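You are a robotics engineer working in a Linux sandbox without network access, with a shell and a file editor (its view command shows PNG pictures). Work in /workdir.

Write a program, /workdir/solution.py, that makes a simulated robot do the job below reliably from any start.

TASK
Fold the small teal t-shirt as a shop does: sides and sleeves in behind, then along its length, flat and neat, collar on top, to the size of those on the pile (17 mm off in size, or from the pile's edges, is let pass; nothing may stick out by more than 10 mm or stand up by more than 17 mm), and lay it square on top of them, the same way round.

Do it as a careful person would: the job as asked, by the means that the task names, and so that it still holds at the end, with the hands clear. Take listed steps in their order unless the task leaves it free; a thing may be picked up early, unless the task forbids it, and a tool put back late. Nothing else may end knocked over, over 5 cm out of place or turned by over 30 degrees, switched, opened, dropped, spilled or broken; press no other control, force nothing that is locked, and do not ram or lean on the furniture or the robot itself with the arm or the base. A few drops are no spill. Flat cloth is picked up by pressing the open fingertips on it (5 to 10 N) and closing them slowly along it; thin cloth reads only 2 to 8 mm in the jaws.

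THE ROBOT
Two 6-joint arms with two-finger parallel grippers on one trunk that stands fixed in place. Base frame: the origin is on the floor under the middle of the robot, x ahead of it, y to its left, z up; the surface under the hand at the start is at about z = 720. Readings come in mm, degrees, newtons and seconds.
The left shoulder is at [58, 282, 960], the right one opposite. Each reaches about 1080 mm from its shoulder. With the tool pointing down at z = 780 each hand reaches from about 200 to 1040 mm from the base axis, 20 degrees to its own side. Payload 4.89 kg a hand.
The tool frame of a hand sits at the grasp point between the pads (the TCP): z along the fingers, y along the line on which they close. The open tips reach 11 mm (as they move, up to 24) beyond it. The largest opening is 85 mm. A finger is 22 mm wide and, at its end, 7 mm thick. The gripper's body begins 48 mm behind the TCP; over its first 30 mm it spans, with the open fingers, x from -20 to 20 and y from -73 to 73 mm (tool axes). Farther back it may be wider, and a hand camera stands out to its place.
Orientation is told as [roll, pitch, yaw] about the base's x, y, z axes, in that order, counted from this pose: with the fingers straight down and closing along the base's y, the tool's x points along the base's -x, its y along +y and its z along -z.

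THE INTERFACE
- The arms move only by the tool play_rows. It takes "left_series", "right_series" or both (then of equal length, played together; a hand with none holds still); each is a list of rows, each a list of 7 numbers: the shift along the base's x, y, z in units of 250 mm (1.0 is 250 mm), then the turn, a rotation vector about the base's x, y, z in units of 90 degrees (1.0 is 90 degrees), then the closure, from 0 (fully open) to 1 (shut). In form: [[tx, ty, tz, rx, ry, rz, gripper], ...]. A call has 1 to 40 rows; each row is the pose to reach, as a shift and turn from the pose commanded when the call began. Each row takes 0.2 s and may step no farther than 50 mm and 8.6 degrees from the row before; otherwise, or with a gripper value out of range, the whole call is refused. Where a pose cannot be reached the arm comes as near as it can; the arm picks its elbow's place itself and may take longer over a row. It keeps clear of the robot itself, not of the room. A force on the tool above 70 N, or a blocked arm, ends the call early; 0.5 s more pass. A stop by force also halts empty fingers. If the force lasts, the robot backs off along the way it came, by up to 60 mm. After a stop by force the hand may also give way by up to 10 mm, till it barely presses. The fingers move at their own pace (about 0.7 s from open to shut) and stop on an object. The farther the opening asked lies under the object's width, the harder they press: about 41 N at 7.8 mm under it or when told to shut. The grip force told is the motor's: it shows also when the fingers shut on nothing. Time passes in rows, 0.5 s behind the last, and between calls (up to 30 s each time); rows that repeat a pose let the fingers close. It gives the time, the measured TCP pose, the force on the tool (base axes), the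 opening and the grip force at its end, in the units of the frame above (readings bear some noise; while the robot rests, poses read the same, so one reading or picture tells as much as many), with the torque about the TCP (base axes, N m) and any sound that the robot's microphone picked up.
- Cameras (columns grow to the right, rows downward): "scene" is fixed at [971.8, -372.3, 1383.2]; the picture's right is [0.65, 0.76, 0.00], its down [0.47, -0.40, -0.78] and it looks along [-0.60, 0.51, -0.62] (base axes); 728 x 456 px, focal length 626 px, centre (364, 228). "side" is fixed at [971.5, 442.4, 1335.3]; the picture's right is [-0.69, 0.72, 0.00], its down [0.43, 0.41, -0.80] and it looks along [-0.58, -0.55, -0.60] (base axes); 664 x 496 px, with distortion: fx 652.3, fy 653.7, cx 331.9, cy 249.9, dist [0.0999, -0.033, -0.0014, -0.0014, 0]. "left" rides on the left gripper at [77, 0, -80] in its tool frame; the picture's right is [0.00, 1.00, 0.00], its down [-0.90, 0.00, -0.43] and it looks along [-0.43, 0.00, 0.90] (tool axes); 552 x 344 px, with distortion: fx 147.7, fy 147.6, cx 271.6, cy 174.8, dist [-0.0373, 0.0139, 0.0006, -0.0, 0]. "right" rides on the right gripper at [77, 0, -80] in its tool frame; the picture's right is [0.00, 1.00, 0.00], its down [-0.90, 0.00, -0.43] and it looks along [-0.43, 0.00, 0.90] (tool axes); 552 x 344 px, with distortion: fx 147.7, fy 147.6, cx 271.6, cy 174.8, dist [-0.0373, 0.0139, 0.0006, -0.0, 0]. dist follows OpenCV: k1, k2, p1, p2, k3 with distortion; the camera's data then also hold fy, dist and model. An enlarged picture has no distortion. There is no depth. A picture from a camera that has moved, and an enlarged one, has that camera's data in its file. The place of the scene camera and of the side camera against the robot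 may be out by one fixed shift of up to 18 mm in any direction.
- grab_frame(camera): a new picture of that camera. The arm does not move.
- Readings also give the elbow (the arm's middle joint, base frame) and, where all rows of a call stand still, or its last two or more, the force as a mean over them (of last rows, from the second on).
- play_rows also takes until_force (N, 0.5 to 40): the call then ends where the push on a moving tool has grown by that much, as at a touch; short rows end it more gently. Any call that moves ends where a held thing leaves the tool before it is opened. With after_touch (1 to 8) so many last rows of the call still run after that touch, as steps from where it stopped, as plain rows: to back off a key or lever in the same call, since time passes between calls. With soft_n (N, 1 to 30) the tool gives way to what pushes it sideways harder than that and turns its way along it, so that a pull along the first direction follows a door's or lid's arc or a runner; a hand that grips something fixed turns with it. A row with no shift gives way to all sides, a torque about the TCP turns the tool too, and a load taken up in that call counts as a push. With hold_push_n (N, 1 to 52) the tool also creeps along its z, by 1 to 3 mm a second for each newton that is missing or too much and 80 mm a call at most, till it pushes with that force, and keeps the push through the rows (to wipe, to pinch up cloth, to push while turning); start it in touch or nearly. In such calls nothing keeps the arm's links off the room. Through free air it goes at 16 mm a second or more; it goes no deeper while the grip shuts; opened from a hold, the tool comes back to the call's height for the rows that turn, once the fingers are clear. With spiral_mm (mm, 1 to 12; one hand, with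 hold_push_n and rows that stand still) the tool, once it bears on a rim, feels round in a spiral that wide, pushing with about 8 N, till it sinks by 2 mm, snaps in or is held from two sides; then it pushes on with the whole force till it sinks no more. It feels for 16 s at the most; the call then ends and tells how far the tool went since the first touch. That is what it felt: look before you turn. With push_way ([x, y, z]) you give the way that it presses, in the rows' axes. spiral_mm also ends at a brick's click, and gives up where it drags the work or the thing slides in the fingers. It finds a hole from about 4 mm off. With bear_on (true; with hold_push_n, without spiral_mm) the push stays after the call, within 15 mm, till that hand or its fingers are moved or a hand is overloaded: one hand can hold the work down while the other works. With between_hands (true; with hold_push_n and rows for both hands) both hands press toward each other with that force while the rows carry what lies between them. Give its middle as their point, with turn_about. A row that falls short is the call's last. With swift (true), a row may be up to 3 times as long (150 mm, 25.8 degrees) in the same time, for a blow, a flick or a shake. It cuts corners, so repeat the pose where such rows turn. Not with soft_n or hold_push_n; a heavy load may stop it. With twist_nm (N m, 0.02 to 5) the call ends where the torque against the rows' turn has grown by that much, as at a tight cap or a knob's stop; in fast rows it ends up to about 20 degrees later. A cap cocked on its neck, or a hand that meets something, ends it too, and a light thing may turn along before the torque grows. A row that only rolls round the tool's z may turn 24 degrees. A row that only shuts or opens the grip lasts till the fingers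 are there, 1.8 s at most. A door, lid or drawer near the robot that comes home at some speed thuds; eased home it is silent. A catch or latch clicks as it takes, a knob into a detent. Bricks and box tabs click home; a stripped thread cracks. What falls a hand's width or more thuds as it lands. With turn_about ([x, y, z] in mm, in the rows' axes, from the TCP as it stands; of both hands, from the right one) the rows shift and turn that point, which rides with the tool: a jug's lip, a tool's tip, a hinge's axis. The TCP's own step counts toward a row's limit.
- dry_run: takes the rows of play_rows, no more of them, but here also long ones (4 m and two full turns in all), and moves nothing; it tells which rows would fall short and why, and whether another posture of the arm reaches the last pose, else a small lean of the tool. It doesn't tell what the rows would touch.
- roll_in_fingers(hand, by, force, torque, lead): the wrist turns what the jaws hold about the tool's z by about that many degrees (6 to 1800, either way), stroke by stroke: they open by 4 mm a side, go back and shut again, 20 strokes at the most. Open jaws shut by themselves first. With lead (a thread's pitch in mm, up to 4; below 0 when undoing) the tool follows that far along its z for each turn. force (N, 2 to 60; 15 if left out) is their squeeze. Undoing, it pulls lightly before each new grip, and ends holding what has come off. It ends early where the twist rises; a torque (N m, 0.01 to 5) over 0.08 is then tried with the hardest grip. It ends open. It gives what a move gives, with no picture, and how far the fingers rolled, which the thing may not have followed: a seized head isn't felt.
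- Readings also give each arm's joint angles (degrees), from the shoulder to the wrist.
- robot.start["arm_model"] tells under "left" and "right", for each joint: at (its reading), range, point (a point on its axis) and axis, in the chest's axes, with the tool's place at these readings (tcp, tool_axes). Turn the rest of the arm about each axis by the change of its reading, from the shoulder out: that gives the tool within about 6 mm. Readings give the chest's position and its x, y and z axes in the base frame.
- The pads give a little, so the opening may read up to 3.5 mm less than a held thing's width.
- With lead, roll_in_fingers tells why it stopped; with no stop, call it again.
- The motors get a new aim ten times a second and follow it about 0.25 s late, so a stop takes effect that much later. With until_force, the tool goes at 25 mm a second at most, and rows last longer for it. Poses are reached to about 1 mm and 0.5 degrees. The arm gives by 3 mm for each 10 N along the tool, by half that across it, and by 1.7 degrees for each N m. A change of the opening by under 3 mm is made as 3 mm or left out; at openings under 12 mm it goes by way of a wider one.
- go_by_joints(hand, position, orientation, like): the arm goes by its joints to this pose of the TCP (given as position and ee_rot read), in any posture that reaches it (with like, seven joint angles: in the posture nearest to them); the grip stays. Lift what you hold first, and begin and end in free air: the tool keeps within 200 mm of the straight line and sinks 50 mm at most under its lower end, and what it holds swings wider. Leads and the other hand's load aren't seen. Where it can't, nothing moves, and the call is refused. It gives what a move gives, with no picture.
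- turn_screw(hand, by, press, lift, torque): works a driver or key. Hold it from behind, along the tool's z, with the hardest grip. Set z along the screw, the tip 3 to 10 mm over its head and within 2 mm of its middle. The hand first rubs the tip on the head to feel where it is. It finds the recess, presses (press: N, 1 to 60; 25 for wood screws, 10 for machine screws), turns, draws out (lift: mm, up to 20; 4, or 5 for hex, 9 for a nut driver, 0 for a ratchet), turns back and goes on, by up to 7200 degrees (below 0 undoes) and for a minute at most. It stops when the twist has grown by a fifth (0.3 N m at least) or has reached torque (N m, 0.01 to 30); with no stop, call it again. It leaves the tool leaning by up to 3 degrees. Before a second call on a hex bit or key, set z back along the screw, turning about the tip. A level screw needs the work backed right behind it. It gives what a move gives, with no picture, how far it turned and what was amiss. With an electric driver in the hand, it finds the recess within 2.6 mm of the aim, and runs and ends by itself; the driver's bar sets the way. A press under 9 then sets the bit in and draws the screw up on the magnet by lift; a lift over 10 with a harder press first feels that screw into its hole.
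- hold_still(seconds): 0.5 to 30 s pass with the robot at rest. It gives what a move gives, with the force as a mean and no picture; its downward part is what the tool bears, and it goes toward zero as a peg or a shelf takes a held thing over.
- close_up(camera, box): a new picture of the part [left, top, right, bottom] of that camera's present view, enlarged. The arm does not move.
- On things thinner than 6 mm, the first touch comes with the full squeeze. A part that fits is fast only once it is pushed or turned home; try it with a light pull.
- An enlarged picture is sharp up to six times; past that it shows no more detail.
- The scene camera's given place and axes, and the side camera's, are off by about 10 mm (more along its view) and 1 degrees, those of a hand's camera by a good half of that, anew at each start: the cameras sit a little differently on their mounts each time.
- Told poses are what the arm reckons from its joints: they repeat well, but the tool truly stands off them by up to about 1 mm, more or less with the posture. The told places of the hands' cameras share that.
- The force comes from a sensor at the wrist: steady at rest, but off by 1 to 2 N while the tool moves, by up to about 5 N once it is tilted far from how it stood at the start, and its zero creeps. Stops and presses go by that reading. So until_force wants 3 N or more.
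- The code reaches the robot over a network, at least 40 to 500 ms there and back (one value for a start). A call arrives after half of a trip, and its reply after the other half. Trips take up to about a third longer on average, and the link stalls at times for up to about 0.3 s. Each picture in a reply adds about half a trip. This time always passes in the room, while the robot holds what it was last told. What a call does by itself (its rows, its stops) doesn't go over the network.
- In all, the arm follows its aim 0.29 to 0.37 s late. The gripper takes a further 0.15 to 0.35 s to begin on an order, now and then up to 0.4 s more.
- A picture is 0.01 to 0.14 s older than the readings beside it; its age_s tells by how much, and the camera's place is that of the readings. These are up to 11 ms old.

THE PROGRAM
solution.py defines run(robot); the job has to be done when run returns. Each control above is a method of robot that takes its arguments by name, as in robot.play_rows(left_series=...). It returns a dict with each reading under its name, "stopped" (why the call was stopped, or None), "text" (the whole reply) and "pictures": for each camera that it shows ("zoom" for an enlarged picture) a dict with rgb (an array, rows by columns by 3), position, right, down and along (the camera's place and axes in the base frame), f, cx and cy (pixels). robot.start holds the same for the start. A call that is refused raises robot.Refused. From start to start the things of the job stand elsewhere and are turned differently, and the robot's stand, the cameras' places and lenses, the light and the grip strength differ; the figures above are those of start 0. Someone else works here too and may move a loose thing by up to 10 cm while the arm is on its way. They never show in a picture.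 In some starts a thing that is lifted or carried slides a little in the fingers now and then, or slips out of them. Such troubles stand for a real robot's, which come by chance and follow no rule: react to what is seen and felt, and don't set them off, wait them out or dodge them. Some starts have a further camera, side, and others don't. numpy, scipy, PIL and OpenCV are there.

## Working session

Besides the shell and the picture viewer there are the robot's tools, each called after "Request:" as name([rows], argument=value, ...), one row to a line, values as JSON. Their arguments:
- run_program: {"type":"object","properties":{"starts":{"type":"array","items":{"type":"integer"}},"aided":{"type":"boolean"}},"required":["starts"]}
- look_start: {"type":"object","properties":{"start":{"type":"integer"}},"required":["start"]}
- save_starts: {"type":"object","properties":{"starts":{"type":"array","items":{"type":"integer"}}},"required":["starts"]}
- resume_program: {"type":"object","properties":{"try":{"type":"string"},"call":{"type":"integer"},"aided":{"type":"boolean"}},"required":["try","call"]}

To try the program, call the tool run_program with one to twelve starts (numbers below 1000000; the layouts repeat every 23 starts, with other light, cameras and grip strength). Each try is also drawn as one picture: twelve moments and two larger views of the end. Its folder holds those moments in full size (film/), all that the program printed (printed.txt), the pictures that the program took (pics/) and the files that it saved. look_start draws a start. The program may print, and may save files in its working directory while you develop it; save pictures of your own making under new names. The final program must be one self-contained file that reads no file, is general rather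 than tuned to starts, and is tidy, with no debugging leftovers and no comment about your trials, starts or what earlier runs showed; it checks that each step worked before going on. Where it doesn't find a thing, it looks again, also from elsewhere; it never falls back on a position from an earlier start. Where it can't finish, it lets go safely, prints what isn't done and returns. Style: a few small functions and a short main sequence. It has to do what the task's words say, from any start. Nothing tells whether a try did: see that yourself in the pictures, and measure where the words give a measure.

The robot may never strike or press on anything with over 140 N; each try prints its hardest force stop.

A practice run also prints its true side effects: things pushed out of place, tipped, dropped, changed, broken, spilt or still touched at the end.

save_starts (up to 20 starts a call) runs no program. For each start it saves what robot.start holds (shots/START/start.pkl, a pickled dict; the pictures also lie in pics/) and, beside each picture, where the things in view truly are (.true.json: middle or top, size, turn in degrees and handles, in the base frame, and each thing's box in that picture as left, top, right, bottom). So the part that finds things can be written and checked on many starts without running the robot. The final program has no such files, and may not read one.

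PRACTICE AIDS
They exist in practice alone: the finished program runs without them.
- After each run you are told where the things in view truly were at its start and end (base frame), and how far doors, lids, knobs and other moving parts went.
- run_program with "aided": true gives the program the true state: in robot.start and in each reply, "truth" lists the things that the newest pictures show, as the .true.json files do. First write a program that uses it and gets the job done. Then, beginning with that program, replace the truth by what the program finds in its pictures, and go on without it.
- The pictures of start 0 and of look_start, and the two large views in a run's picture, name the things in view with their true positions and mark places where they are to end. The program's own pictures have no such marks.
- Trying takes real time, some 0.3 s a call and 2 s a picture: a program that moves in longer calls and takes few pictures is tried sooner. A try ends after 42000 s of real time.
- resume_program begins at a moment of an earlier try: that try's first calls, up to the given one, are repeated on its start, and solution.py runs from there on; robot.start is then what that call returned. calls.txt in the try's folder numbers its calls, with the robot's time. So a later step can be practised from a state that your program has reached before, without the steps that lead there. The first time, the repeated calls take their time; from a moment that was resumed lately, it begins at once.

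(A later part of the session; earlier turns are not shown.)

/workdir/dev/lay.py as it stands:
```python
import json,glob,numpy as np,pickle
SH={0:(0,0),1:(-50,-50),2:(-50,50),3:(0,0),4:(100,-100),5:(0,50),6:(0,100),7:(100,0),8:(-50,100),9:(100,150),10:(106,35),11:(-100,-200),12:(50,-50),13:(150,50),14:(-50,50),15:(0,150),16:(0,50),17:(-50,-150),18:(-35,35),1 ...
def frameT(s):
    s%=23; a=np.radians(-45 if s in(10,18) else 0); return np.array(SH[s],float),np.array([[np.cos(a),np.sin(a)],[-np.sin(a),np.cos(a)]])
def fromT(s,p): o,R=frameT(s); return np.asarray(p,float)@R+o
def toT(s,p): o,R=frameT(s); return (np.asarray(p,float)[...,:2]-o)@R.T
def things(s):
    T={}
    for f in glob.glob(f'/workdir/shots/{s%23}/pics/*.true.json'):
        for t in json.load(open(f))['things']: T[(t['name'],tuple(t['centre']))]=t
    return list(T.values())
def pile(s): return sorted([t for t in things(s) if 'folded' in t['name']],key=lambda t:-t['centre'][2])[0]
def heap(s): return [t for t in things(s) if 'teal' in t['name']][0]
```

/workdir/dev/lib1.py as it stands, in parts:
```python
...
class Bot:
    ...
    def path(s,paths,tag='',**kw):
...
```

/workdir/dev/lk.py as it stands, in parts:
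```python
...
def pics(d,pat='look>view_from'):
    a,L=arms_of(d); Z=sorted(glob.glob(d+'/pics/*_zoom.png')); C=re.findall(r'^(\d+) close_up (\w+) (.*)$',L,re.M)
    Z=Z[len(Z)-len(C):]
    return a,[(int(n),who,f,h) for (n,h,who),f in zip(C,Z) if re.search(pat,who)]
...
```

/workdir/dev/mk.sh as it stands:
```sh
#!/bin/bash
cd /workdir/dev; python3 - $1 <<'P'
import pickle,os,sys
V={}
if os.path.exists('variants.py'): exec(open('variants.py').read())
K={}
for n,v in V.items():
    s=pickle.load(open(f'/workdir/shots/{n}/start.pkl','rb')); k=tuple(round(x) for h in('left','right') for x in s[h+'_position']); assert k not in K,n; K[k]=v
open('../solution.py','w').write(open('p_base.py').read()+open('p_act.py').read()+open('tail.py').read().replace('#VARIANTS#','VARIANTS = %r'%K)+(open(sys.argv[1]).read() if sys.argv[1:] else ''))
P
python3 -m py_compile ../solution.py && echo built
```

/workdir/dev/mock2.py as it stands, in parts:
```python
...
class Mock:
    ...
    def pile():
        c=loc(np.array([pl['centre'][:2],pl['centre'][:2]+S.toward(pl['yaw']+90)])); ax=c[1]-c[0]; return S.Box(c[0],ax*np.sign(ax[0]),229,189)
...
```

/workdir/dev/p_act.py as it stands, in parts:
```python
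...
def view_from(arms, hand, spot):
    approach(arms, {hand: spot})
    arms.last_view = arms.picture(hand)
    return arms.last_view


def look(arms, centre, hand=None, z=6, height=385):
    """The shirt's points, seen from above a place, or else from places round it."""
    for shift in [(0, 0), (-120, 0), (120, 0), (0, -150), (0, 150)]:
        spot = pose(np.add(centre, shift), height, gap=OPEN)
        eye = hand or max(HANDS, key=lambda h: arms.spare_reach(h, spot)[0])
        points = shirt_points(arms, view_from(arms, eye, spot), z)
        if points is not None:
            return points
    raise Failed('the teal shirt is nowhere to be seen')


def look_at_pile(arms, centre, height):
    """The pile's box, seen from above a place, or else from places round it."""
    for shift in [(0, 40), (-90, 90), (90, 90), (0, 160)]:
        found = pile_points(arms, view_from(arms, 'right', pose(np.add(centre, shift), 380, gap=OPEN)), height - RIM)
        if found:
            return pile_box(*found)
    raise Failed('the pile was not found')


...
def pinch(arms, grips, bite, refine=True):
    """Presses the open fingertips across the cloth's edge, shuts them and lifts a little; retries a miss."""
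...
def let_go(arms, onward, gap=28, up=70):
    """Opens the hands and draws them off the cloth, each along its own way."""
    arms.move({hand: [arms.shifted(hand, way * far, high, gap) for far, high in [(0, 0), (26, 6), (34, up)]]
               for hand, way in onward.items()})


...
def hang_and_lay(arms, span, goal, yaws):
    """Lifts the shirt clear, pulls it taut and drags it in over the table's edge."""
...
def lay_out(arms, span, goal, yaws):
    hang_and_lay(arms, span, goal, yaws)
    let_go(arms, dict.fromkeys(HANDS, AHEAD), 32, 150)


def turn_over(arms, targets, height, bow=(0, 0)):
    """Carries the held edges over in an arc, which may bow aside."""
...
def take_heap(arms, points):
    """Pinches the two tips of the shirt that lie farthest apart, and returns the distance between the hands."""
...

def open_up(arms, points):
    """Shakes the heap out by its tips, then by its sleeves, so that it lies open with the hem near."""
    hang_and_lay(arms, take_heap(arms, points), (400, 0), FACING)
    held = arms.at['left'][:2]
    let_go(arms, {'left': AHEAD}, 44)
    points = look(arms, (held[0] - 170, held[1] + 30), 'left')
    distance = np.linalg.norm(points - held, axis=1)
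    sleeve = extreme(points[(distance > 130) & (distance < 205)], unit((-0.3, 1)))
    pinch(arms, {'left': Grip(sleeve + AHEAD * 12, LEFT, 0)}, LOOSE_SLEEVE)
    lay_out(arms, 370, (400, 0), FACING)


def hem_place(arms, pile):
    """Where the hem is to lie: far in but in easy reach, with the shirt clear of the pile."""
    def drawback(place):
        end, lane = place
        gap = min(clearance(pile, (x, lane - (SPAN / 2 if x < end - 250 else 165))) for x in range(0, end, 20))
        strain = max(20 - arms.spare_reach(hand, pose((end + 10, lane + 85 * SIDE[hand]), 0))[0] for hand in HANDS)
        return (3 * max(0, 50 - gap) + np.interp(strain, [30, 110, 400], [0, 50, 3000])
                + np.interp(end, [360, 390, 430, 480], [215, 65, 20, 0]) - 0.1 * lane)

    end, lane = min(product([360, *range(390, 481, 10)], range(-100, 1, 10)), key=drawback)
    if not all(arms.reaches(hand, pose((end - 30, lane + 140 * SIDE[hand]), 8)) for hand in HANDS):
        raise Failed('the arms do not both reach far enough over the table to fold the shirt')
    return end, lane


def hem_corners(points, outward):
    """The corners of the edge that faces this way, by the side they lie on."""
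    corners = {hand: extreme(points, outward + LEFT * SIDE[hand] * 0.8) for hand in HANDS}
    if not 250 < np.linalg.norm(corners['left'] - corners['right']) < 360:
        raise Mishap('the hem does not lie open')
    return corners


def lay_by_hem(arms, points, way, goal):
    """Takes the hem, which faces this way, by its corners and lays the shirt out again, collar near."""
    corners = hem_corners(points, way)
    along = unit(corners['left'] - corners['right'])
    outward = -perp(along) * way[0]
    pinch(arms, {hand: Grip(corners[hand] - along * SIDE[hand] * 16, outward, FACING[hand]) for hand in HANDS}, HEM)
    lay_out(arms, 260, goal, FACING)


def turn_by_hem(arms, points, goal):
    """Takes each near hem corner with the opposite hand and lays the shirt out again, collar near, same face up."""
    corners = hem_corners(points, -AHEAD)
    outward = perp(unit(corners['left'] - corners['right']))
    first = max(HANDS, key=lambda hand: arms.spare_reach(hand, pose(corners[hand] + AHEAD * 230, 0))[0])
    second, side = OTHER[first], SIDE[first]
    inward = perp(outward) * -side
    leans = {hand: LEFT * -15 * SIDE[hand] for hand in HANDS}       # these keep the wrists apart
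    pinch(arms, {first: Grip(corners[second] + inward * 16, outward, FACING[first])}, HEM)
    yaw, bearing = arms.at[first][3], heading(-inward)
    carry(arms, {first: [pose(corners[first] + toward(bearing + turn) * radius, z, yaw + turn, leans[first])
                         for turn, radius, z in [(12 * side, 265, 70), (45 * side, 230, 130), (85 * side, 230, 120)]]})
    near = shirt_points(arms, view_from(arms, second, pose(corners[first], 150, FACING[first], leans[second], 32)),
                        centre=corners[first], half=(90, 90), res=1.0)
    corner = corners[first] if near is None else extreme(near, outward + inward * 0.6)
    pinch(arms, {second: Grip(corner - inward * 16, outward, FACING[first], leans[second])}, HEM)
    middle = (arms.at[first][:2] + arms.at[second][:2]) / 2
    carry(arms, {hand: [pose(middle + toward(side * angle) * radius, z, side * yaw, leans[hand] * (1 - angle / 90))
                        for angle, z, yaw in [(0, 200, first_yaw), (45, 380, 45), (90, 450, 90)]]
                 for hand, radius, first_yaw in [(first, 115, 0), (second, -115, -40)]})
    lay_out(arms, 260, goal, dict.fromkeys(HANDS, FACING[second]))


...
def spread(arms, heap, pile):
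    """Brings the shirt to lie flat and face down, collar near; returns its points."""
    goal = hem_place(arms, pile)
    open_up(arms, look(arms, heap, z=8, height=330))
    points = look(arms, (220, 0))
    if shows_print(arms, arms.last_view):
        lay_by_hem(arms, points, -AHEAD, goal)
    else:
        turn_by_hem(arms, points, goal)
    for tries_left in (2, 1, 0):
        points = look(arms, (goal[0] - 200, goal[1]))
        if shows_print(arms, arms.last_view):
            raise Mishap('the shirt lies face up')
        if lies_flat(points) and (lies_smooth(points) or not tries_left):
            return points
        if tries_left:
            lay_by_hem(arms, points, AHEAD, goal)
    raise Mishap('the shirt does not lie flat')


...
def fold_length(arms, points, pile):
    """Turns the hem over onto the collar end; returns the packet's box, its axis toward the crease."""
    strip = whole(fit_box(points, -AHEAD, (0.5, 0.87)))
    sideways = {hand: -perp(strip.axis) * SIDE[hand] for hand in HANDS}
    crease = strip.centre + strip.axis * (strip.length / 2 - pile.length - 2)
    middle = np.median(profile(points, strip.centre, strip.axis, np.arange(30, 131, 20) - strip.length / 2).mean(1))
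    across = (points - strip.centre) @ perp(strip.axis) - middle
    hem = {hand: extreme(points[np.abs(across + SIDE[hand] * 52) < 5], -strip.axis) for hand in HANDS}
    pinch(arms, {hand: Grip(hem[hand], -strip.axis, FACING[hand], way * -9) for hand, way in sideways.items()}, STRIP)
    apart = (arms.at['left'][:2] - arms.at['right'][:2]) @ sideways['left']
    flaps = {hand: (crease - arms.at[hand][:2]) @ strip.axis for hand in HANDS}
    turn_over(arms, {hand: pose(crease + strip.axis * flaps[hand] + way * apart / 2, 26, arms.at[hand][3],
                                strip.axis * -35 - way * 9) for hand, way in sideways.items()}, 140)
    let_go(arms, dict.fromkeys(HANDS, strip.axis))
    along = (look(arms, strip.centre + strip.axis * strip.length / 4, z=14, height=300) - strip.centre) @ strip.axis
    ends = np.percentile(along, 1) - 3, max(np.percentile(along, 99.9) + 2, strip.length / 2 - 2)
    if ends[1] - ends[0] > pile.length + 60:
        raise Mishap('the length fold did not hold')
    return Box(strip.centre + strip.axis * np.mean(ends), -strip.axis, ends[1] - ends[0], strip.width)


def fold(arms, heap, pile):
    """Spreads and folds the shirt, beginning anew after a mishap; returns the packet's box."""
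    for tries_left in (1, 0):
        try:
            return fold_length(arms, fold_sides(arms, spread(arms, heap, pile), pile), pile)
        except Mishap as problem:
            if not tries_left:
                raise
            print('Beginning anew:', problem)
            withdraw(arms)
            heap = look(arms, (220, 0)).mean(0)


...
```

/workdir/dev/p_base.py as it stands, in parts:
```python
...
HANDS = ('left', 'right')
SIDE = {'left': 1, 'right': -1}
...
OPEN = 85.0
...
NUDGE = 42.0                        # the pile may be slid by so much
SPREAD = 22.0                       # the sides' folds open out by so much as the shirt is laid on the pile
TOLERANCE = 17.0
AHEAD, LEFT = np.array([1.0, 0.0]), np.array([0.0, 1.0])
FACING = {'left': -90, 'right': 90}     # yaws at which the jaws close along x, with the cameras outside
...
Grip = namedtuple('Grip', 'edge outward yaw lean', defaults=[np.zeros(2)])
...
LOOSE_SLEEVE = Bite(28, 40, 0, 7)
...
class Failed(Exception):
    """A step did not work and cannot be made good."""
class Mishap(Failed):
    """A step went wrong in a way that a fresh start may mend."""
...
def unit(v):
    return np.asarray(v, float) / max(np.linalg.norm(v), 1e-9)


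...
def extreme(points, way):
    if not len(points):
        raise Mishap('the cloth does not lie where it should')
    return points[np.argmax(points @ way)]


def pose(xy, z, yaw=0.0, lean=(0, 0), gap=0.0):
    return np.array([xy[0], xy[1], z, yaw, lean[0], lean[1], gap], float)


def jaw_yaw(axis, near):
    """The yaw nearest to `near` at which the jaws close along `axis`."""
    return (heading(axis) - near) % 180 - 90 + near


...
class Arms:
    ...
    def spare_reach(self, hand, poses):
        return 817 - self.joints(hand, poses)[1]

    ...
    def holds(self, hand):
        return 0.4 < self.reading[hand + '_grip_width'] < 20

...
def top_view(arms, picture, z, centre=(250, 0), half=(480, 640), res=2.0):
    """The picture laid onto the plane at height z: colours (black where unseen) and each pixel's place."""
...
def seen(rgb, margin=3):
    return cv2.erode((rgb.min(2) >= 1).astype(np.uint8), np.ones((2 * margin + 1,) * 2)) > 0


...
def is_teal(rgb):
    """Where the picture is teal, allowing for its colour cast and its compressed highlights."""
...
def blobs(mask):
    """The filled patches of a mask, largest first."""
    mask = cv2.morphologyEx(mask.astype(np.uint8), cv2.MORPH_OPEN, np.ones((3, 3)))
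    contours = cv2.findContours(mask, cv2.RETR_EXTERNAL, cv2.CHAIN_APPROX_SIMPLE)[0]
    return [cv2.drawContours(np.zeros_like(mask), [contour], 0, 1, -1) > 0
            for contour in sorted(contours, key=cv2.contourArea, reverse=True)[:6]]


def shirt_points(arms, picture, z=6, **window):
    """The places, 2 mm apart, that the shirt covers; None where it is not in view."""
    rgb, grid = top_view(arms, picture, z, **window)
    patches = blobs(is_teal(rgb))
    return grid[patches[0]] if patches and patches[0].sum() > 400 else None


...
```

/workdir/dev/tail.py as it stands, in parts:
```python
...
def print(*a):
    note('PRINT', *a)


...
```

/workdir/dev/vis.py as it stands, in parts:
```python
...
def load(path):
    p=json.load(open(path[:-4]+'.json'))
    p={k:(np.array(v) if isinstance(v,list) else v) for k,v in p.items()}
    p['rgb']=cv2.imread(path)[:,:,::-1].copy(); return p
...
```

```bash
cd /workdir/dev; cat mockall.sh; cat mock2.py | head -150; ls
```

```text
#!/bin/bash
cd /workdir/dev
one(){ python3 - $1 <<'P'
import sys,os
n=sys.argv[1]
sys.path.insert(0,'/workdir/dev')
src=open('/workdir/dev/mock2.py').read().replace("os.chdir('/tmp')","os.makedirs('/tmp/mk%s',exist_ok=True); os.chdir('/tmp/mk%s')"%(n,n))
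exec(compile(src,'mock2','exec'),{'__name__':'__main__'})
P
}
export -f one
echo "$@" | tr ' ' '\n' | OMP_NUM_THREADS=1 xargs -P2 -I{} bash -c 'one {} > /tmp/mock_{}.txt 2>&1'
for s in "$@"; do cat /tmp/mock_$s.txt; done
import sys,os,pickle,numpy as np,cv2,importlib.util
from scipy.spatial.transform import Rotation as Rot
import lay
os.chdir('/tmp')
class Refused(Exception): pass
SD={'left':1,'right':-1}
def links(hand,tcp,M):
    back=M[:,2]; s=SD[hand]; base=np.array([60,420*s,960.]); wrist=tcp+242*back; d=wrist-base
    a=np.arctan2(d[1],d[0])+s*np.arcsin(min(1,134/np.hypot(d[0],d[1])))
    f=np.array([np.cos(a),np.sin(a),0]); across=np.array([-np.sin(a),np.cos(a),0]); link=np.cross(across,back); link/=np.linalg.norm(link)
    w2=wrist-100*link; w1=w2+s*127*across; u,v=(w1-base)@f,w1[2]-960; D=np.hypot(u,v)
    b=np.arctan2(v,u)+np.arccos(np.clip((425**2+D*D-392**2)/(2*425*D),-1,1)); el=base+425*(np.cos(b)*f+[0,0,np.sin(b)]); inn=-s*across
    j6=np.degrees(np.arctan2(-link@M[:,1],link@M[:,0]))
    return [(base+138*inn,el+138*inn),(el,el+160*inn),(el+7*inn,w1),(w1,w2+20*inn),(w2-20*link,wrist),(wrist+20*back,tcp+100*back),(tcp+100*back,tcp+20*back),(tcp+100*back,tcp+85*back-80*M[:,0])],817-D,j6,D
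RAD=np.array([62,66,52,50,48,45,28,18])
def pts(L): t=np.linspace(0,1,10)[:,None]; return np.array([a+(b-a)*t for a,b in L])
class Mock:
    Refused=Refused
    def __init__(s,n):
        s.n=n; s.start=pickle.load(open(f'/workdir/shots/{n%23}/start.pkl','rb')); s.t=0; s.k=0; s.warn=[]
        s.p={h:np.array(s.start[h+'_position'],float) for h in SD}; s.R={h:Rot.from_euler('xyz',s.start[h+'_ee_rot'],degrees=True) for h in SD}; s.g={h:0 for h in SD}
    def rep(s,text=''):
        r={'t':s.t,'stopped':None,'text':text,'pictures':{'zoom':{}}}
        for h in s.p: r.update({h+'_position':s.p[h].tolist(),h+'_ee_rot':s.R[h].as_euler('xyz',degrees=True).tolist(),h+'_force':[0,0,5*(s.p[h][2]<760)],h+'_grip_width':round(max(3,85*(1-s.g[h])),1)})
        return r
    def go(s,S,dry,kw):
        p0=dict(s.p); R0=dict(s.R); p=dict(p0); R=dict(R0); n=len(next(iter(S.values()))); W={}
        assert n<=40 and all(len(v)==n for v in S.values())
        def w(k,v,i): W[k]=min(W.get(k,(1e9,)),(round(v),i))
        for i in range(n if 'until_force' not in kw else min(n,5 if len(S)==2 else 11)):
            for h,v in S.items():
                q=p0[h]+np.array(v[i][:3])*250; Q=Rot.from_rotvec(np.array(v[i][3:6])*np.pi/2)*R0[h]
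                if np.linalg.norm(q-p[h])>50 or np.degrees((Q*R[h].inv()).magnitude())>8.6 or not 0<=v[i][6]<=1: w('REFUSED',0,i)
                p[h],R[h]=q,Q
                if not dry: s.g[h]=v[i][6]
            L={h:links(h,p[h],R[h].as_matrix()) for h in SD}; P={h:pts(L[h][0]) for h in SD}
            for h in S:
                if L[h][1]<1: w('short '+h,L[h][1],i)
                if L[h][3]<125: w('short near '+h,L[h][3],i)
                if abs(L[h][2])>172: w('J6 '+h,-abs(L[h][2]),i)
                T=lay.toT(s.n,P[h]); c=np.where(T[...,0]>385-RAD[:,None],T[...,1]+560-RAD[:,None],1e3)
                if c.min()<20: w(f'wall {h} {c.min(1).argmin()}',c.min(),i)
                c=P[h][3:,:,0]-130-RAD[3:,None]+1e3*(np.abs(P[h][3:,:,1])>300)
                if c.min()<20: w('chest '+h,c.min(),i)
            D=np.linalg.norm(P['left'][:,None,:,None]-P['right'][None,:,None,:],axis=4).min((2,3))-RAD[:,None]-RAD[None]
            if D.min()<18: w('arms%d%d'%np.unravel_index(D.argmin(),D.shape),D.min(),i)
        if not dry:
            s.p,s.R=p,R; s.t+=n*.2+.5
            if W:
                import inspect
                s.warn.append((s.k,'>'.join(f.function for f in inspect.stack()[3:8][::-1] if f.function not in('move','carry','run','_run','g','call','<lambda>','carried','laid','turned')),W))
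        return W
    def play_rows(s,left_series=None,right_series=None,**kw):
        s.k+=1; s.go({h:v for h,v in(('left',left_series),('right',right_series)) if v},False,kw); return dict(s.rep(),stopped='force' if 'until_force' in kw else None)
    def dry_run(s,left_series=None,right_series=None):
        s.k+=1; W=s.go({h:v for h,v in(('left',left_series),('right',right_series)) if v},True,{})
        return s.rep('short' if any(k.startswith(('short','chest')) or k.startswith('arms') and v[0]<5 for k,v in W.items()) else '')
    def close_up(s,camera,box): s.k+=1; return s.rep()
    def grab_frame(s,camera): s.k+=1; return dict(s.rep(),pictures={camera:{}})
    def hold_still(s,seconds): s.k+=1; return s.rep()
OUT=np.array([(158,0),(158,250),(198,242),(243,325),(125,385),(50,425),(0,415)],float); OUT=np.vstack([OUT,(OUT*[-1,1])[::-1][1:]])
def fill(poly,res=2):
    lo=poly.min(0)-4; m=np.zeros(((np.ptp(poly,axis=0)+8)/res).astype(int)[::-1],np.uint8); cv2.fillPoly(m,[((poly-lo)/res).round().astype(np.int32)],1)
    return np.argwhere(m)[:,::-1]*res+lo
TPL=fill(OUT)
def setup(n):
    spec=importlib.util.spec_from_file_location('sol','/workdir/solution.py'); S=importlib.util.module_from_spec(spec); spec.loader.exec_module(S)
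    m=Mock(n); hp=lay.heap(n); pl=lay.pile(n); st={'pts':fill(np.array(hp['corners'])[:,:2]),'lays':0}
    A=lambda:S._ARMS[0]
    loc=lambda p:A().local(np.c_[p,np.zeros(len(p))])[:,:2]
    glo=lambda p:(A().turn.apply(np.c_[p,np.zeros(len(p))])+A().origin)[:,:2]
    def shirt_points(arms,picture,z=6,centre=(250,0),half=(480,640),res=2):
        p=loc(st['pts']); p=p[(np.abs(p-centre)<half).all(1)]; return p if len(p)>50 else None
    def find_edge(arms,pictures,heap):
        h=lay.toT(n,glo(heap[None])[0]); e=loc(np.array([lay.fromT(n,(430,h[1])),lay.fromT(n,(530,h[1]))])); return e[0],S.heading(e[1]-e[0])
    def pile():
        c=loc(np.array([pl['centre'][:2],pl['centre'][:2]+S.toward(pl['yaw']+90)])); ax=c[1]-c[0]; return S.Box(c[0],ax*np.sign(ax[0]),229,189)
    S.shirt_points=shirt_points; S.find_edge=find_edge; S.calibrate=lambda *a:None; S.pile_points=lambda *a:[pile().centre[None]]; S.pile_box=lambda *a:pile(); S.shows_print=lambda *a:False; S.lies_flat=lambda *a:True; S.lies_smooth=lambda *a:True; S.check_result=lambda *a:None; S.hem_corners=lambda points,outward:{h:S.extreme(points,outward+S.LEFT*SD[h]*.8) for h in SD}
    S.pile_height=lambda *a:62
    S.table_end=lambda arms,*a:loc(np.array([lay.fromT(n,(600,-480))]))[0,1]
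    S.left_bound=lambda arms,*a:loc(np.array([lay.fromT(n,(600,404))]))[0,1]
    def wrap(name,f):
        g0=getattr(S,name); setattr(S,name,lambda *a,**k:f(g0,*a,**k))
    def laid(f,arms,*a,**k):
        r=f(arms,*a,**k); st['lays']+=1; st['lane']=a[1][1]; x=arms.at['left'][0]
        st['pts']=glo(np.c_[x+10-TPL[:,1]*1.035,TPL[:,0]+a[1][1]] if abs(arms.at['left'][3]-arms.at['right'][3])<90 else np.c_[x-255+TPL[:,1]*.75,TPL[:,0]]); return r
    wrap('hang_and_lay',laid)
    def turned(f,arms,targets,*a,**k):
        h=list(targets)[0]; a0=np.mean([arms.at[h][:2] for h in targets],0); b=np.mean([t[:2] for t in targets.values()],0); r=f(arms,targets,*a,**k); p=loc(st['pts'])
        nrm=np.array([0,SD[h]]) if len(targets)==1 else np.array([1,0]); d=p@nrm-(93+SD[h]*st['lane'] if len(targets)==1 else (a0+b)[0]/2)
        if len(targets)==1 and a0[0]>250: d=d*(p[:,0]>a0[0]-60)
        st['pts']=glo(p-2*np.maximum(d,0)[:,None]*nrm); return r
    wrap('turn_over',turned)
    def slid(f,arms,p,h,shift):
        pl['centre']=np.array(pl['centre'],float); pl['centre'][:2]=glo((p.centre+shift)[None])[0]; return f(arms,p,h,shift)
    wrap('slide_pile',slid)
    return S,m,st,loc
if __name__=='__main__':
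    for n in map(int,sys.argv[1:]):
        if os.path.exists('log.txt'): os.remove('log.txt')
        S,m,st,loc=setup(n); S.run(m); log=open('log.txt').read()
        print('==',n,'t %.0f calls %d'%(m.t,m.k),'origin',lay.toT(n,S._ARMS[0].origin).round(),'packet',np.ptp(loc(st['pts']),axis=0).round(),[l[5:] for l in log.split('\n') if 'hem_place' in l or '= hold' in l or 'PRINT' in l],log[log.index('Traceback'):][-250:].replace('\n',' ') if 'Traceback' in log else '')
        for w in m.warn: print('  ',*w)
arm.py
cal.py
cal2.py
chain.py
cmpm.py
col.pkl
col.py
cr.py
ct.py
e1.py
e2.py
e3.py
e4.py
end.py
exp.py
fin.py
fl.py
ft.py
fv.py
geo.py
gw.py
hc.py
hm.py
lay.py
lf.py
lg.sh
lib0.py
lib1.py
lib2.py
lk.py
m1.py
m2.py
m3.py
m4.py
m5.py
m6.py
m7.py
m_left0.png
m_left1.png
m_right0.png
m_right1.png
m_scene0.png
m_scene1.png
mk.py
mk.sh
mock.py
mock2.py
mockall.sh
mont.py
ov.py
ov2.py
ov3.py
p_act.py
p_act_014.py
p_act_016.py
p_act_017.py
p_act_018.py
p_act_019.py
p_act_020.py
p_act_022.py
p_act_023.py
p_act_024.py
p_act_025.py
p_base.py
p_base_016.py
p_base_017.py
p_base_018.py
p_base_019.py
p_base_020.py
p_base_022.py
p_base_023.py
p_base_024.py
p_base_025.py
ph.py
pk.py
pl.py
pr.py
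r2.py
r3.py
r4.py
r5.py
rs.py
sh.py
sk.py
sl.py
sq.py
st.py
stg.py
strips.py
sv.py
t1.py
t2.py
t3.py
t4.py
t5.py
t6.py
t7.py
tail.py
tail_018.py
tail_019.py
tail_020.py
tail_022.py
tail_023.py
tail_024.py
tail_025.py
tb.py
tb2.py
th.py
tp.py
tr.py
v.png
v1.png
v2.png
variants.py
vis.py
x0.py
z.py
```

```bash
cd /workdir/dev; python3 - <<'E'
import re
s=open('p_base.py').read()
s=s.replace('''def shirt_points(arms, picture, z=6, **window):
    """The places, 2 mm apart, that the shirt covers; None where it is not in view."""
    rgb, grid = top_view(arms, picture, z, **window)
    patches = blobs(is_teal(rgb))
    return grid[patches[0]] if patches and patches[0].sum() > 400 else None
''','''def shirt_in(arms, pictures, z, **window):
    """The places, 2 mm apart, that the shirt covers (None where it is not in view), and whether all of it shows."""
    teal = covered = np.False_
    for picture in pictures:
        rgb, grid = top_view(arms, picture, z, **window)
        teal, covered = teal | is_teal(rgb) & ~covered, covered | seen(rgb)
    patches = blobs(teal)
    if not patches or patches[0].sum() < 400:
        return None, False
    return grid[patches[0]], covered[patches[0]].all()


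def shirt_points(arms, picture, z=6, **window):
    return shirt_in(arms, [picture], z, **window)[0]
''')
s=s.replace("SPREAD = 22.0 ","SPREAD = 25.0 ")
open('p_base.py','w').write(s)
s=open('p_act.py').read()
old=s[s.index('def look(arms'):s.index('def look_at_pile')]
s=s.replace(old,'''def look(arms, centre, hand=None, z=6, height=385):
    """The shirt's points, seen from above a place, and from places round it till all of the shirt has shown."""
    pictures = []
    for shift in [(0, 0), (-90, 0), (120, 0), (0, -150), (0, 150)]:
        spot = pose(np.add(centre, shift), height, gap=OPEN)
        pictures.append(view_from(arms, hand or max(HANDS, key=lambda h: arms.spare_reach(h, spot)[0]), spot))
        points, complete = shirt_in(arms, pictures, z)
        if complete:
            break
    if points is None:
        raise Failed('the teal shirt is nowhere to be seen')
    return points


''')
old=s[s.index('def open_up'):s.index('def hem_place')]
s=s.replace(old,'''def hem_corners(points, outward):
    """The corners of the edge that faces this way, by the side they lie on; None where that is no open hem."""
    corners = {hand: extreme(points, outward + LEFT * SIDE[hand] * 0.8) for hand in HANDS}
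    return corners if 250 < np.linalg.norm(corners['left'] - corners['right']) < 360 else None


def open_up(arms, points):
    """Shakes the heap out by its tips, then if need be by its sleeves, so that it lies open with the hem near."""
    hang_and_lay(arms, take_heap(arms, points), (400, 0), FACING)
    held = arms.at['left'][:2]
    let_go(arms, {'left': AHEAD}, 44)
    points = look(arms, (held[0] - 200, held[1]), 'left')
    corners = hem_corners(points, -AHEAD)
    if corners and abs(corners['left'][0] - corners['right'][0]) < 55:
        let_go(arms, {'right': AHEAD}, 32, 150)
        return
    distance = np.linalg.norm(points - held, axis=1)
    sleeve = extreme(points[(distance > 130) & (distance < 205)], unit((-0.3, 1)))
    pinch(arms, {'left': Grip(sleeve + AHEAD * 12, LEFT, 0)}, LOOSE_SLEEVE)
    lay_out(arms, 370, (400, 0), FACING)


''')
old=s[s.index('def hem_corners(points, outward):\n    """The corners of the edge that faces this way, by the side they lie on."""'):s.index('def lay_by_hem')]
s=s.replace(old,'''def open_hem(points, outward):
    corners = hem_corners(points, outward)
    if not corners:
        raise Mishap('the hem does not lie open')
    return corners


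''')
s=s.replace("corners = hem_corners(points, way)","corners = open_hem(points, way)")
s=s.replace('''same face up."""
    corners = hem_corners(points, -AHEAD)''','''same face up."""
    corners = open_hem(points, -AHEAD)''')
s=s.replace('''    turn_over(arms, {hand: pose(crease + strip.axis * flaps[hand] + way * apart / 2, 26, arms.at[hand][3],
''','''    square = {hand: jaw_yaw(strip.axis, FACING[hand]) for hand in HANDS}
    yaws = {hand: yaw - 0.4 * (arms.at[hand][3] - yaw) for hand, yaw in square.items()}     # a fold mirrors the bite
    turn_over(arms, {hand: pose(crease + strip.axis * flaps[hand] + way * apart / 2, 26, yaws[hand],
''')
s=s.replace('''    for tries_left in (1, 0):
        try:
            return fold_length''','''    for tries_left in (2, 1, 0):
        try:
            return fold_length''')
open('p_act.py','w').write(s)
s=open('mock2.py').read()
s=s.replace("S.shirt_points=shirt_points;","S.shirt_points=shirt_points; S.shirt_in=lambda arms,P,z,**w:(shirt_points(arms,None,z,**w),len(P)>int(os.environ.get('CUT',0)));")
s=s.replace("S.hem_corners=lambda points,outward:{","S.hem_corners=lambda *a:None; S.open_hem=lambda points,outward:{")
open('mock2.py','w').write(s)
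E
./mk.sh; python3 - <<'E'
import sys; sys.path.insert(0,'/workdir/dev')
import lay,numpy as np
for n in (10,18,13,4,0):
    print(n,'L',lay.toT(n,np.array([60,420,960.])).round(),'R',lay.toT(n,np.array([60,-420,960.])).round(),'pile',lay.toT(n,np.array(lay.pile(n)['centre'],float)).round(),lay.pile(n)['yaw'])
E
cat > cut.py <<'E'
from lk import *
for run in sys.argv[1:]:
  for d in sorted(glob.glob(f'../runs/{run}_start*')):
    a,P=pics(d); o=[]
    for p in P:
        pic=dict(load(p[2]),hand=p[3]); pts,ok=shirt_in(a,[pic],6)
        if pts is not None and not ok:
            rgb,g=top_view(a,pic,6); b=blobs(is_teal(rgb))[0]&~seen(rgb); o.append((p[0],p[1].split('>')[-3],g[b].mean(0).round().tolist(),int(b.sum())))
    print(d[8:],o)
E
python3 cut.py 025 024
```

```text
built
10 L [-305.  240.] R [ 289. -354.] pile [ 728. -285.] -126.0
18 L [-205.  339.] R [ 389. -255.] pile [ 716. -220.] -134.0
13 L [-90. 370.] R [ -90. -470.] pile [ 657. -278.] -59.0
4 L [-40. 520.] R [ -40. -320.] pile [ 657. -242.] -96.0
0 L [ 60. 420.] R [  60. -420.] pile [ 754. -290.] -97.0
025_start105 [(92, 'fold_side', [-12.0, -109.0], 296), (104, 'fold_side', [-12.0, -110.0], 226)]
025_start112 [(93, 'fold_side', [12.0, -30.0], 397), (104, 'fold_side', [12.0, -8.0], 344)]
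025_start133 [(31, 'open_up', [41.0, 69.0], 55)]
025_start156 [(31, 'open_up', [33.0, 62.0], 43)]
025_start52 [(105, 'fold_side', [19.0, -50.0], 126), (117, 'fold_side', [20.0, -52.0], 140)]
025_start53 [(91, 'fold_side', [-13.0, -58.0], 9), (104, 'fold_side', [-13.0, -57.0], 14)]
025_start63 []
025_start73 []
025_start78 [(90, 'fold_side', [-8.0, -130.0], 335), (102, 'fold_side', [-9.0, -115.0], 303)]
025_start80 []
025_start82 [(92, 'fold_side', [27.0, -109.0], 397), (104, 'fold_side', [25.0, -87.0], 373)]
025_start84 [(91, 'fold_side', [50.0, -58.0], 410), (103, 'fold_side', [48.0, -21.0], 374)]
024_start110 [(32, 'open_up', [35.0, 59.0], 65)]
024_start47 []
024_start48 []
024_start50 []
024_start54 []
024_start55 []
024_start57 []
024_start59 [(65, 'spread', [163.0, -110.0], 69), (76, 'open_up', [125.0, -181.0], 51)]
024_start61 [(89, 'fold_side', [35.0, -22.0], 396), (101, 'fold_side', [34.0, -13.0], 355)]
024_start65 []
024_start87 [(32, 'open_up', [31.0, 40.0], 94)]
024_start89 [(94, 'fold_side', [1.0, -22.0], 370), (106, 'fold_side', [-1.0, -2.0], 339)]
```

```bash
cd /workdir/dev; (CUT=4 ./mockall.sh $(seq 0 22) > /tmp/mockout.txt 2>&1 &) ; for r in 022 023 024 025; do python3 end.py $r 2>/dev/null | grep size | while read l; do s=$(echo $l | sed -E 's/^s([0-9]+).*/\1/'); h=$(grep '= hold' ../runs/${r}_start$s/log.txt | tail -1); echo "$r $((s%23)) $l $h" | sed -E 's/shoulders.* neck/neck/; s/\| near.* left/left/'; done; done | sort -k2,2n | cut -c1-170; grep -n "sway\|aim =" p_act_02[2-5].py
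```

```text
022 0 s276 size 226 x 193 left   0 right   4 | L [-8 -4 -4  0  2] R [-2  0  2  4  6] neck (113 -2) top 34    = hold -4 0 -14 66 0
023 1 s24  size 237 x 191 left  -4 right   6 | L [-8 -4 -4 -6 -6] R [-4 -4  0  6  6] neck (114 4) top 39    = hold -16 45 0 -26 66 0
024 1 s47  size 231 x 200 left   0 right  10 | L [-6 -2 -2  0  0] R [-6  0  6 10 10] neck (103 -9) top 34    = hold -13 45 0 -23 66 0
023 2 s25  size 236 x 183 left  -6 right  -0 | L [-4 -4 -4 -4 -6] R [-2 -2 -2  0 -2] neck (117 0) top 43    = hold -7 45 0 -17 66 0
024 2 s48  size 233 x 201 left   8 right   4 | L [ 4  4  4  8 10] R [-4 -4 -2  2  4] neck (106 9) top 32    = hold -10 45 0 -20 66 0
022 3 s26  size 226 x 191 left  -4 right   6 | L [ -2  -4  -6 -10 -14] R [-4  0  2  6  6] neck (99 -2) top 34    = hold -4 0 -14 66 0
024 4 s50  size 228 x 191 left  -4 right   6 | L [-4 -6 -4 -2 -4] R [-4 -2  2  6  6] neck (103 -8) top 35    = hold 5 45 0 -26 78 0
025 4 s73  size 241 x 189 left  -5 right   6 | L [-10 -16 -14 -12  -4] R [2 0 2 4 4] neck (79 -4) top 32    = hold 5 45 0 -23 78 0
022 5 s28  size 224 x 186 left  -2 right  -0 | L [-6 -6 -6 -2 -2] R [-10 -10  -4  -2  -2] neck (99 14) top 36    = hold 5 0 -5 66 0
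023 6 s29  size 225 x 178 left  -6 right  -4 | L [-10 -10  -6  -6  -8] R [-6 -6 -6 -4 -4] neck (104 0) top 37    = hold -1 45 0 -11 66 0
025 6 s52  size 225 x 183 left -10 right   4 | L [-10 -10 -10 -10 -10] R [-2  0  2  4  6] neck (108 -9) top 32    = hold 5 45 0 -5 66 0
022 7 s30  size 224 x 205 left  12 right   4 | L [ 0  8 12 12 12] R [-6 -4 -2  2  4] neck (103 0) top 31    = hold 5 0 -14 66 0
025 7 s53  size 228 x 196 left  -0 right   8 | L [-12 -14  -8  -4   0] R [-12  -6  -2   6   8] neck (111 -16) top 35    = hold 5 45 0 -14 66 0
022 8 s31  size 228 x 190 left  -2 right   4 | L [-2 -6 -2 -2 -2] R [-2 -2  0  4  4] neck (113 2) top 33    = hold -4 0 -14 66 0
024 8 s54  size 224 x 197 left  10 right  -2 | L [-2 -2  0  6 10] R [-14 -14  -8  -4   0] neck (114 -4) top 35    = hold -16 45 0 -26 66 0
022 9 s32  size 231 x 196 left  -0 right   8 | L [-6 -6  0 -2 -2] R [0 0 4 8 8] neck (99 4) top 34    = hold -9 17 -19 66 0
025 9 s78  size 237 x 201 left   6 right   6 | L [-6  0  0  4  8] R [-12  -8   0   4   0] neck (108 33) top 31    = hold -16 45 8 -27 66 0
022 11 s34  size 227 x 187 left  -2 right  -0 | L [-6 -2 -2  0  0] R [-8 -8 -6  0  0] neck (103 -11) top 34    = hold 5 0 -29 78 6
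024 11 s57  size 226 x 195 left  -4 right  10 | L [-16  -8  -6  -2  -8] R [-2  2  6 10 10] neck (109 -15) top 34    = hold 5 45 0 -29 78 7
025 11 s80  size 228 x 186 left -14 right  10 | L [-18 -20 -18 -14 -12] R [ 0  0  4  8 12] neck (113 -18) top 36    = hold 5 45 0 -29 78 7
022 12 s35  size 231 x 195 left   4 right   2 | L [-4  2  2  4  6] R [-8 -6 -4  2  2] neck (109 -6) top 35    = hold -10 0 -20 66 0
023 13 s36  size 224 x 200 left   6 right   6 | L [-6 -2  0  4  6] R [0 2 2 4 6] neck (100 4) top 34    = hold -16 45 13 -26 66 0
025 13 s105 size 229 x 202 left  18 right  -5 | L [-2  4 10 18 14] R [-12  -8  -4  -4  -4] neck (104 20) top 32    = hold -22 45 9 -30 66 0
025 13 s82  size 239 x 191 left   0 right   2 | L [ 0  0  0  0 -4] R [-6 -4 -2  2  2] neck (107 6) top 32    = hold -8 45 23 -18 66 0
022 14 s37  size 235 x 196 left  -4 right  10 | L [ -2  -6 -12 -14 -18] R [-6  0  8 12 10] neck (99 -12) top 40    = hold -13 0 -23 66 0
022 15 s38  size 223 x 198 left   6 right   4 | L [-8 -6  0  2  6] R [-2 -4  0  2  4] neck (89 18) top 35    = hold -3 45 -13 66 0
024 15 s61  size 257 x 196 left  11 right  -4 | L [-4  2  8 12  4] R [-10  -6  -4  -4  -6] neck (95 21) top 31    = hold -3 45 41 -13 66 0
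025 15 s84  size 256 x 211 left   8 right  14 | L [  0   4   8 -10 -12] R [-8  0  6 12 16] neck (119 -15) top 32    = hold -4 45 40 -14 66 0
023 16 s39  size 229 x 190 left  -8 right  10 | L [ -6 -10 -12 -14 -16] R [-2 -2  4 10 10] neck (110 -14) top 37    = hold -13 45 0 -23 66 0
023 17 s40  size 228 x 193 left  10 right  -6 | L [-2  0  4 10 12] R [-6 -6 -8 -6 -8] neck (121 5) top 34    = hold 5 45 0 -11 66 0
025 18 s133 size 227 x 204 left  30 right -14 | L [14 18 22 32 18] R [-24 -22 -18 -14 -22] neck (95 15) top 43    = hold 5 3 0 -26 78 18
025 18 s156 size 234 x 225 left  26 right  10 | L [ 4 12 22 26 26] R [-6  0  6  8  8] neck (99 -27) top 40    = hold 5 3 0 -26 78 20
023 19 s42  size 227 x 195 left  -1 right   8 | L [ -8 -12  -8  -4   0] R [-8 -4  0  4  8] neck (106 -5) top 31    = hold 2 45 0 -29 78 0
024 19 s65  size 227 x 205 left  12 right   4 | L [ 0  4  8 12 12] R [-4  0  2  4  4] neck (108 -1) top 29    = hold 2 45 0 -29 78 0
022 20 s43  size 222 x 192 left   4 right  -2 | L [-6 -2  0  4  6] R [  0  -6  -4  -8 -12] neck (120 7) top 40    = hold 5 0 -5 66 0
023 20 s66  size 226 x 185 left   2 right  -6 | L [-16  -8  -4   2   4] R [-10  -8  -6  -6  -8] neck (108 18) top 36    = hold 5 45 0 -5 66 0
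024 20 s89  size 236 x 193 left  -6 right  10 | L [-16 -14 -14 -12  -6] R [ 8  6  8 10 10] neck (124 -9) top 36    = hold 5 45 0 -5 66 0
025 20 s112 size 248 x 186 left  -0 right  -2 | L [-10  -8  -6  -4  -2] R [-2 -2 -4 -4 -6] neck (118 1) top 39    = hold 5 45 0 -5 66 0
022 21 s44  size 236 x 185 left  -6 right   2 | L [ -6  -8 -12 -16 -26] R [-8 -6  0  4  0] neck (103 -24) top 38    = hold 5 0 -5 66 0
023 22 s45  size 234 x 197 left   2 right   6 | L [-2 -4 -4  2  4] R [-2  0  2  6  6] neck (113 0) top 33    = hold -4 45 0 -14 66 0
p_act_022.py:486:    aim = pile._replace(centre=pile.centre + perp(pile.axis) * min(10, lack['right'] / 4))    # a cramped hand leans and sways the cloth
p_act_023.py:480:    aim = pile._replace(centre=pile.centre + perp(pile.axis) * min(10, lack['right'] / 4))    # a cramped hand leans and sways the cloth
p_act_024.py:533:    sway = min(5, lack['right'] / 8) - 0.28 * holds['right'].slant      # slanted fingers push the cloth aside
p_act_024.py:534:    aim = pile._replace(centre=pile.centre + perp(pile.axis) * sway)
p_act_025.py:539:    sway = min(5, lack['right'] / 8) - 0.28 * holds['right'].slant      # slanted fingers push the cloth aside
p_act_025.py:540:    aim = pile._replace(centre=pile.centre + perp(pile.axis) * sway)
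```

```bash
cd /workdir/dev; while pgrep -f mockall >/dev/null; do sleep 3; done; cut -c1-220 /tmp/mockout.txt
```

```text
== 0 t 303 calls 198 origin [430. 108.] packet [229. 186.] ['hem_place (450, -10)', 'hold -1 45 0 -14 66 0', 'hold -1 45 0 -14 66 0'] 
== 1 t 298 calls 206 origin [430. 134.] packet [229. 186.] ['hem_place (480, 0)', 'hold -10 45 0 -20 66 0', 'hold -10 45 0 -20 66 0'] 
   177 fold>fold_length>let_go {'chest left': (18, 3)}
   178 fold_length>look>view_from>approach {'chest left': (18, 0)}
== 2 t 301 calls 204 origin [430.  95.] packet [229. 186.] ['hem_place (470, 0)', 'hold -4 45 0 -14 66 0', 'hold -4 45 0 -14 66 0'] 
   175 fold>fold_length>let_go {'chest left': (18, 1)}
   176 fold_length>look>view_from>approach {'chest left': (18, 0)}
== 3 t 302 calls 200 origin [430.  94.] packet [229. 186.] ['hem_place (450, 0)', 'hold -4 45 0 -14 66 0', 'hold -4 45 0 -14 66 0'] 
== 4 t 305 calls 199 origin [430. 134.] packet [229. 186.] ['hem_place (430, 0)', 'hold 5 45 0 -29 78 0', 'hold 5 45 0 -29 78 0'] 
== 5 t 297 calls 199 origin [430. 134.] packet [229. 186.] ['hem_place (430, -30)', 'hold 5 45 0 -8 66 0', 'hold 5 45 0 -8 66 0'] 
   171 fold>fold_length>let_go {'chest left': (19, 1)}
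   172 fold_length>look>view_from>approach {'chest left': (19, 0)}
== 6 t 300 calls 200 origin [430. 134.] packet [229. 186.] ['hem_place (430, -20)', 'hold -1 45 0 -11 66 0', 'hold -1 45 0 -11 66 0'] 
   188 stack>stack {'wall right 1': (18, 13)}
   195 pat>pat {'wall right 1': (18, 0)}
== 7 t 310 calls 199 origin [430. 134.] packet [229. 186.] ['hem_place (410, -10)', 'hold 5 45 0 -14 66 0', 'hold 5 45 0 -14 66 0'] 
== 8 t 295 calls 200 origin [430. 123.] packet [229. 186.] ['hem_place (430, -10)', 'hold -16 45 0 -26 66 0', 'hold -16 45 0 -26 66 0'] 
   170 turn_over {'chest left': (18, 16)}
   171 fold>fold_length>let_go {'chest left': (13, 3)}
   172 fold_length>look>view_from>approach {'chest left': (16, 0)}
   188 stack>stack {'wall right 1': (15, 15)}
   193 pat>pat {'wall right 1': (19, 4)}
   194 pat>pat {'wall right 1': (14, 2)}
   195 pat>pat {'wall right 1': (16, 0)}
== 9 t 320 calls 207 origin [430. 125.] packet [229. 186.] ['hem_place (390, -90)', 'hold -10 45 23 -24 66 0', 'hold -10 45 6 -20 66 0'] 
== 10 t 25 calls 19 origin [430. 116.] packet [228. 199.] [' Not done: the arms do not both reach far enough over the table to fold the shirt'] 
== 11 t 303 calls 217 origin [430. 134.] packet [229. 186.] ['hem_place (480, 0)', 'hold 5 45 0 -29 78 49', 'hold 5 45 0 -29 78 7'] 
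   182 fold>fold_length>let_go {'chest right': (15, 2)}
   183 fold_length>look>view_from>approach {'chest right': (18, 0)}
== 12 t 306 calls 200 origin [430. 122.] packet [229. 186.] ['hem_place (430, -40)', 'hold -7 45 0 -17 66 0', 'hold -7 45 0 -17 66 0'] 
== 13 t 324 calls 207 origin [430. 134.] packet [229. 186.] ['hem_place (390, -90)', 'hold -16 45 18 -26 66 0', 'hold -16 45 8 -26 66 0'] 
   195 stack>stack {'arms53': (13, 32)}
   198 stack>stack>let_go {'arms53': (10, 1)}
   199 pat>pat {'arms53': (17, 0)}
== 14 t 295 calls 204 origin [430. 113.] packet [229. 186.] ['hem_place (470, -10)', 'hold -10 45 0 -20 66 0', 'hold -10 45 0 -20 66 0'] 
   175 fold>fold_length>let_go {'chest left': (17, 1)}
   176 fold_length>look>view_from>approach {'chest left': (18, 0)}
   195 stack>stack>let_go {'chest left': (20, 4)}
== 15 t 330 calls 207 origin [430. 134.] packet [229. 186.] ['hem_place (420, 0)', 'hold -6 45 58 -16 66 0', 'hold -6 45 35 -16 66 0'] 
   32 hang_and_lay {'arms43': (16, 4)}
   56 spread>look>view_from>approach {'wall right 1': (16, 8)}
   185 bring_in_reach>slid>slide_pile {'wall right 1': (17, 2)}
   186 bring_in_reach>slid>slide_pile {'wall right 1': (14, 3)}
   187 bring_in_reach>slid>slide_pile {'wall right 1': (15, 0)}
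   195 stack>stack {'wall right 1': (15, 19)}
   200 pat>pat {'wall right 1': (15, 6)}
   201 pat>pat {'wall right 1': (15, 5)}
   202 pat>pat {'wall right 1': (13, 0)}
== 16 t 296 calls 200 origin [430. 134.] packet [229. 186.] ['hem_place (430, -20)', 'hold -16 45 0 -26 66 0', 'hold -16 45 0 -26 66 0'] 
   171 fold>fold_length>let_go {'chest left': (18, 1)}
   172 fold_length>look>view_from>approach {'chest left': (18, 0)}
== 17 t 292 calls 206 origin [430. 134.] packet [229. 186.] ['hem_place (410, 0)', 'hold 5 45 0 -11 66 0', 'hold 5 45 0 -11 66 0'] 
   176 turn_over {'chest right': (18, 14)}
   177 fold>fold_length>let_go {'chest right': (17, 5)}
   178 fold_length>look>view_from>approach {'chest right': (17, 0)}
== 18 t 336 calls 220 origin [430. 134.] packet [229. 186.] ['hem_place (360, 0)', 'hold 5 3 0 -26 78 65', 'hold 5 3 0 -26 78 23'] 
   32 hang_and_lay {'chest right': (16, 10)}
   33 open_up>hang_and_lay {'chest right': (15, 2)}
   39 hang_and_lay {'chest right': (18, 0)}
   55 hang_and_lay {'chest right': (18, 16)}
   56 lay_out>hang_and_lay {'chest right': (14, 1)}
   86 hang_and_lay {'chest right': (15, 7)}
   87 lay_out>hang_and_lay {'chest right': (14, 4)}
   93 hang_and_lay {'chest right': (14, 0)}
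   130 fold_sides>fold_side>fold_side>let_go {'arms30': (15, 4)}
   182 turn_over {'chest right': (13, 16)}
   183 fold>fold_length>let_go {'chest right': (17, 1)}
   184 fold_length>look>view_from>approach {'chest right': (19, 0)}
   190 fold_length>look>view_from>approach {'chest right': (13, 8)}
   211 stack>stack>let_go {'arms60': (16, 5)}
== 19 t 315 calls 207 origin [430. 100.] packet [229. 186.] ['hem_place (480, 0)', 'hold -4 45 0 -29 78 42', 'hold 5 45 0 -29 78 0'] 
== 20 t 303 calls 200 origin [430. 134.] packet [229. 186.] ['hem_place (390, 0)', 'hold 5 45 0 -5 66 0', 'hold 5 45 0 -5 66 0'] 
== 21 t 297 calls 205 origin [430. 134.] packet [229. 186.] ['hem_place (480, 0)', 'hold 5 45 0 -8 66 0', 'hold 5 45 0 -8 66 0'] 
   176 fold>fold_length>let_go {'chest left': (18, 3)}
   177 fold_length>look>view_from>approach {'chest left': (18, 0)}
== 22 t 301 calls 200 origin [430.  98.] packet [229. 186.] ['hem_place (430, -10)', 'hold -7 45 0 -17 66 0', 'hold -7 45 0 -17 66 0'] 
```

```bash
cd /workdir/dev; python3 - <<'E'
s=open('p_act.py').read()
s=s.replace("sway = min(5, lack['right'] / 8) - 0.28 * holds['right'].slant      #","sway = 1.5 + min(5, lack['right'] / 8) - 0.18 * holds['right'].slant    #")
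open('p_act.py','w').write(s)
E
cat > sq2.py <<'E'
from lk import *
exec(open('p_act.py').read())
for run in sys.argv[1:]:
  for d in sorted(glob.glob(f'../runs/{run}_start*')):
    a,P=pics(d,'open_up>look'); o=[]
    for p in P:
        pts=shirt_points(a,dict(load(p[2]),hand=p[3])); c={h: extreme(pts,-AHEAD+LEFT*SIDE[h]*.8) for h in HANDS}
        o.append((p[0],round(np.linalg.norm(c['left']-c['right'])),round(c['left'][0]-c['right'][0])))
    print(d[8:],o,end='; ')
E
python3 sq2.py 025 024 023; ./mk.sh; cat variants.py; awk 'length>120' p_base.py p_act.py; cp p_base.py p_base_026.py; cp p_act.py p_act_026.py; ./mockall.sh 0 18 | grep ==
```

```text
025_start105 [(32, 299, -114)]; 025_start112 [(32, 289, -112)]; 025_start133 [(31, 291, -98)]; 025_start156 [(31, 284, -106)]; 025_start52 [(33, 288, -110)]; 025_start53 [(32, 290, -106)]; 025_start63 [(32, 302, -118), (72, 296, -14)]; 025_start73 [(32, 292, -112)]; 025_start78 [(31, 278, -88)]; 025_start80 [(32, 302, -118)]; 025_start82 [(32, 291, -108)]; 025_start84 [(31, 296, -102)]; 024_start110 [(32, 280, -100)]; 024_start47 [(35, 300, -108)]; 024_start48 [(31, 271, -104)]; 024_start50 [(32, 289, -112)]; 024_start54 [(32, 309, -112)]; 024_start55 []; 024_start57 [(31, 295, -114)]; 024_start59 [(32, 304, -114), (76, 310, 4)]; 024_start61 [(31, 302, -98)]; 024_start65 [(32, 296, -108)]; 024_start87 [(32, 299, -114)]; 024_start89 [(32, 303, -120)]; 023_start24 [(30, 291, -108)]; 023_start25 [(30, 287, -112)]; 023_start27 [(30, 289, -104), (101, 330, 10)]; 023_start29 [(30, 293, -114)]; 023_start36 [(30, 286, -110)]; 023_start39 [(30, 288, -110)]; 023_start40 [(30, 277, -106)]; 023_start41 [(30, 301, -116)]; 023_start42 [(30, 303, -116)]; 023_start45 [(30, 299, -110)]; 023_start64 [(30, 295, -108)]; 023_start66 [(30, 296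, -108)]; built
V={}
== 0 t 220 calls 127 origin [430. 108.] packet [229. 186.] ['hem_place (450, -10)', 'hold -1 45 0 -14 66 0', 'hold -1 45 0 -14 66 0'] 
== 18 t 247 calls 148 origin [430. 134.] packet [229. 186.] ['hem_place (360, 0)', 'hold 5 3 0 -26 78 65', 'hold 5 3 0 -26 78 23'] 
```

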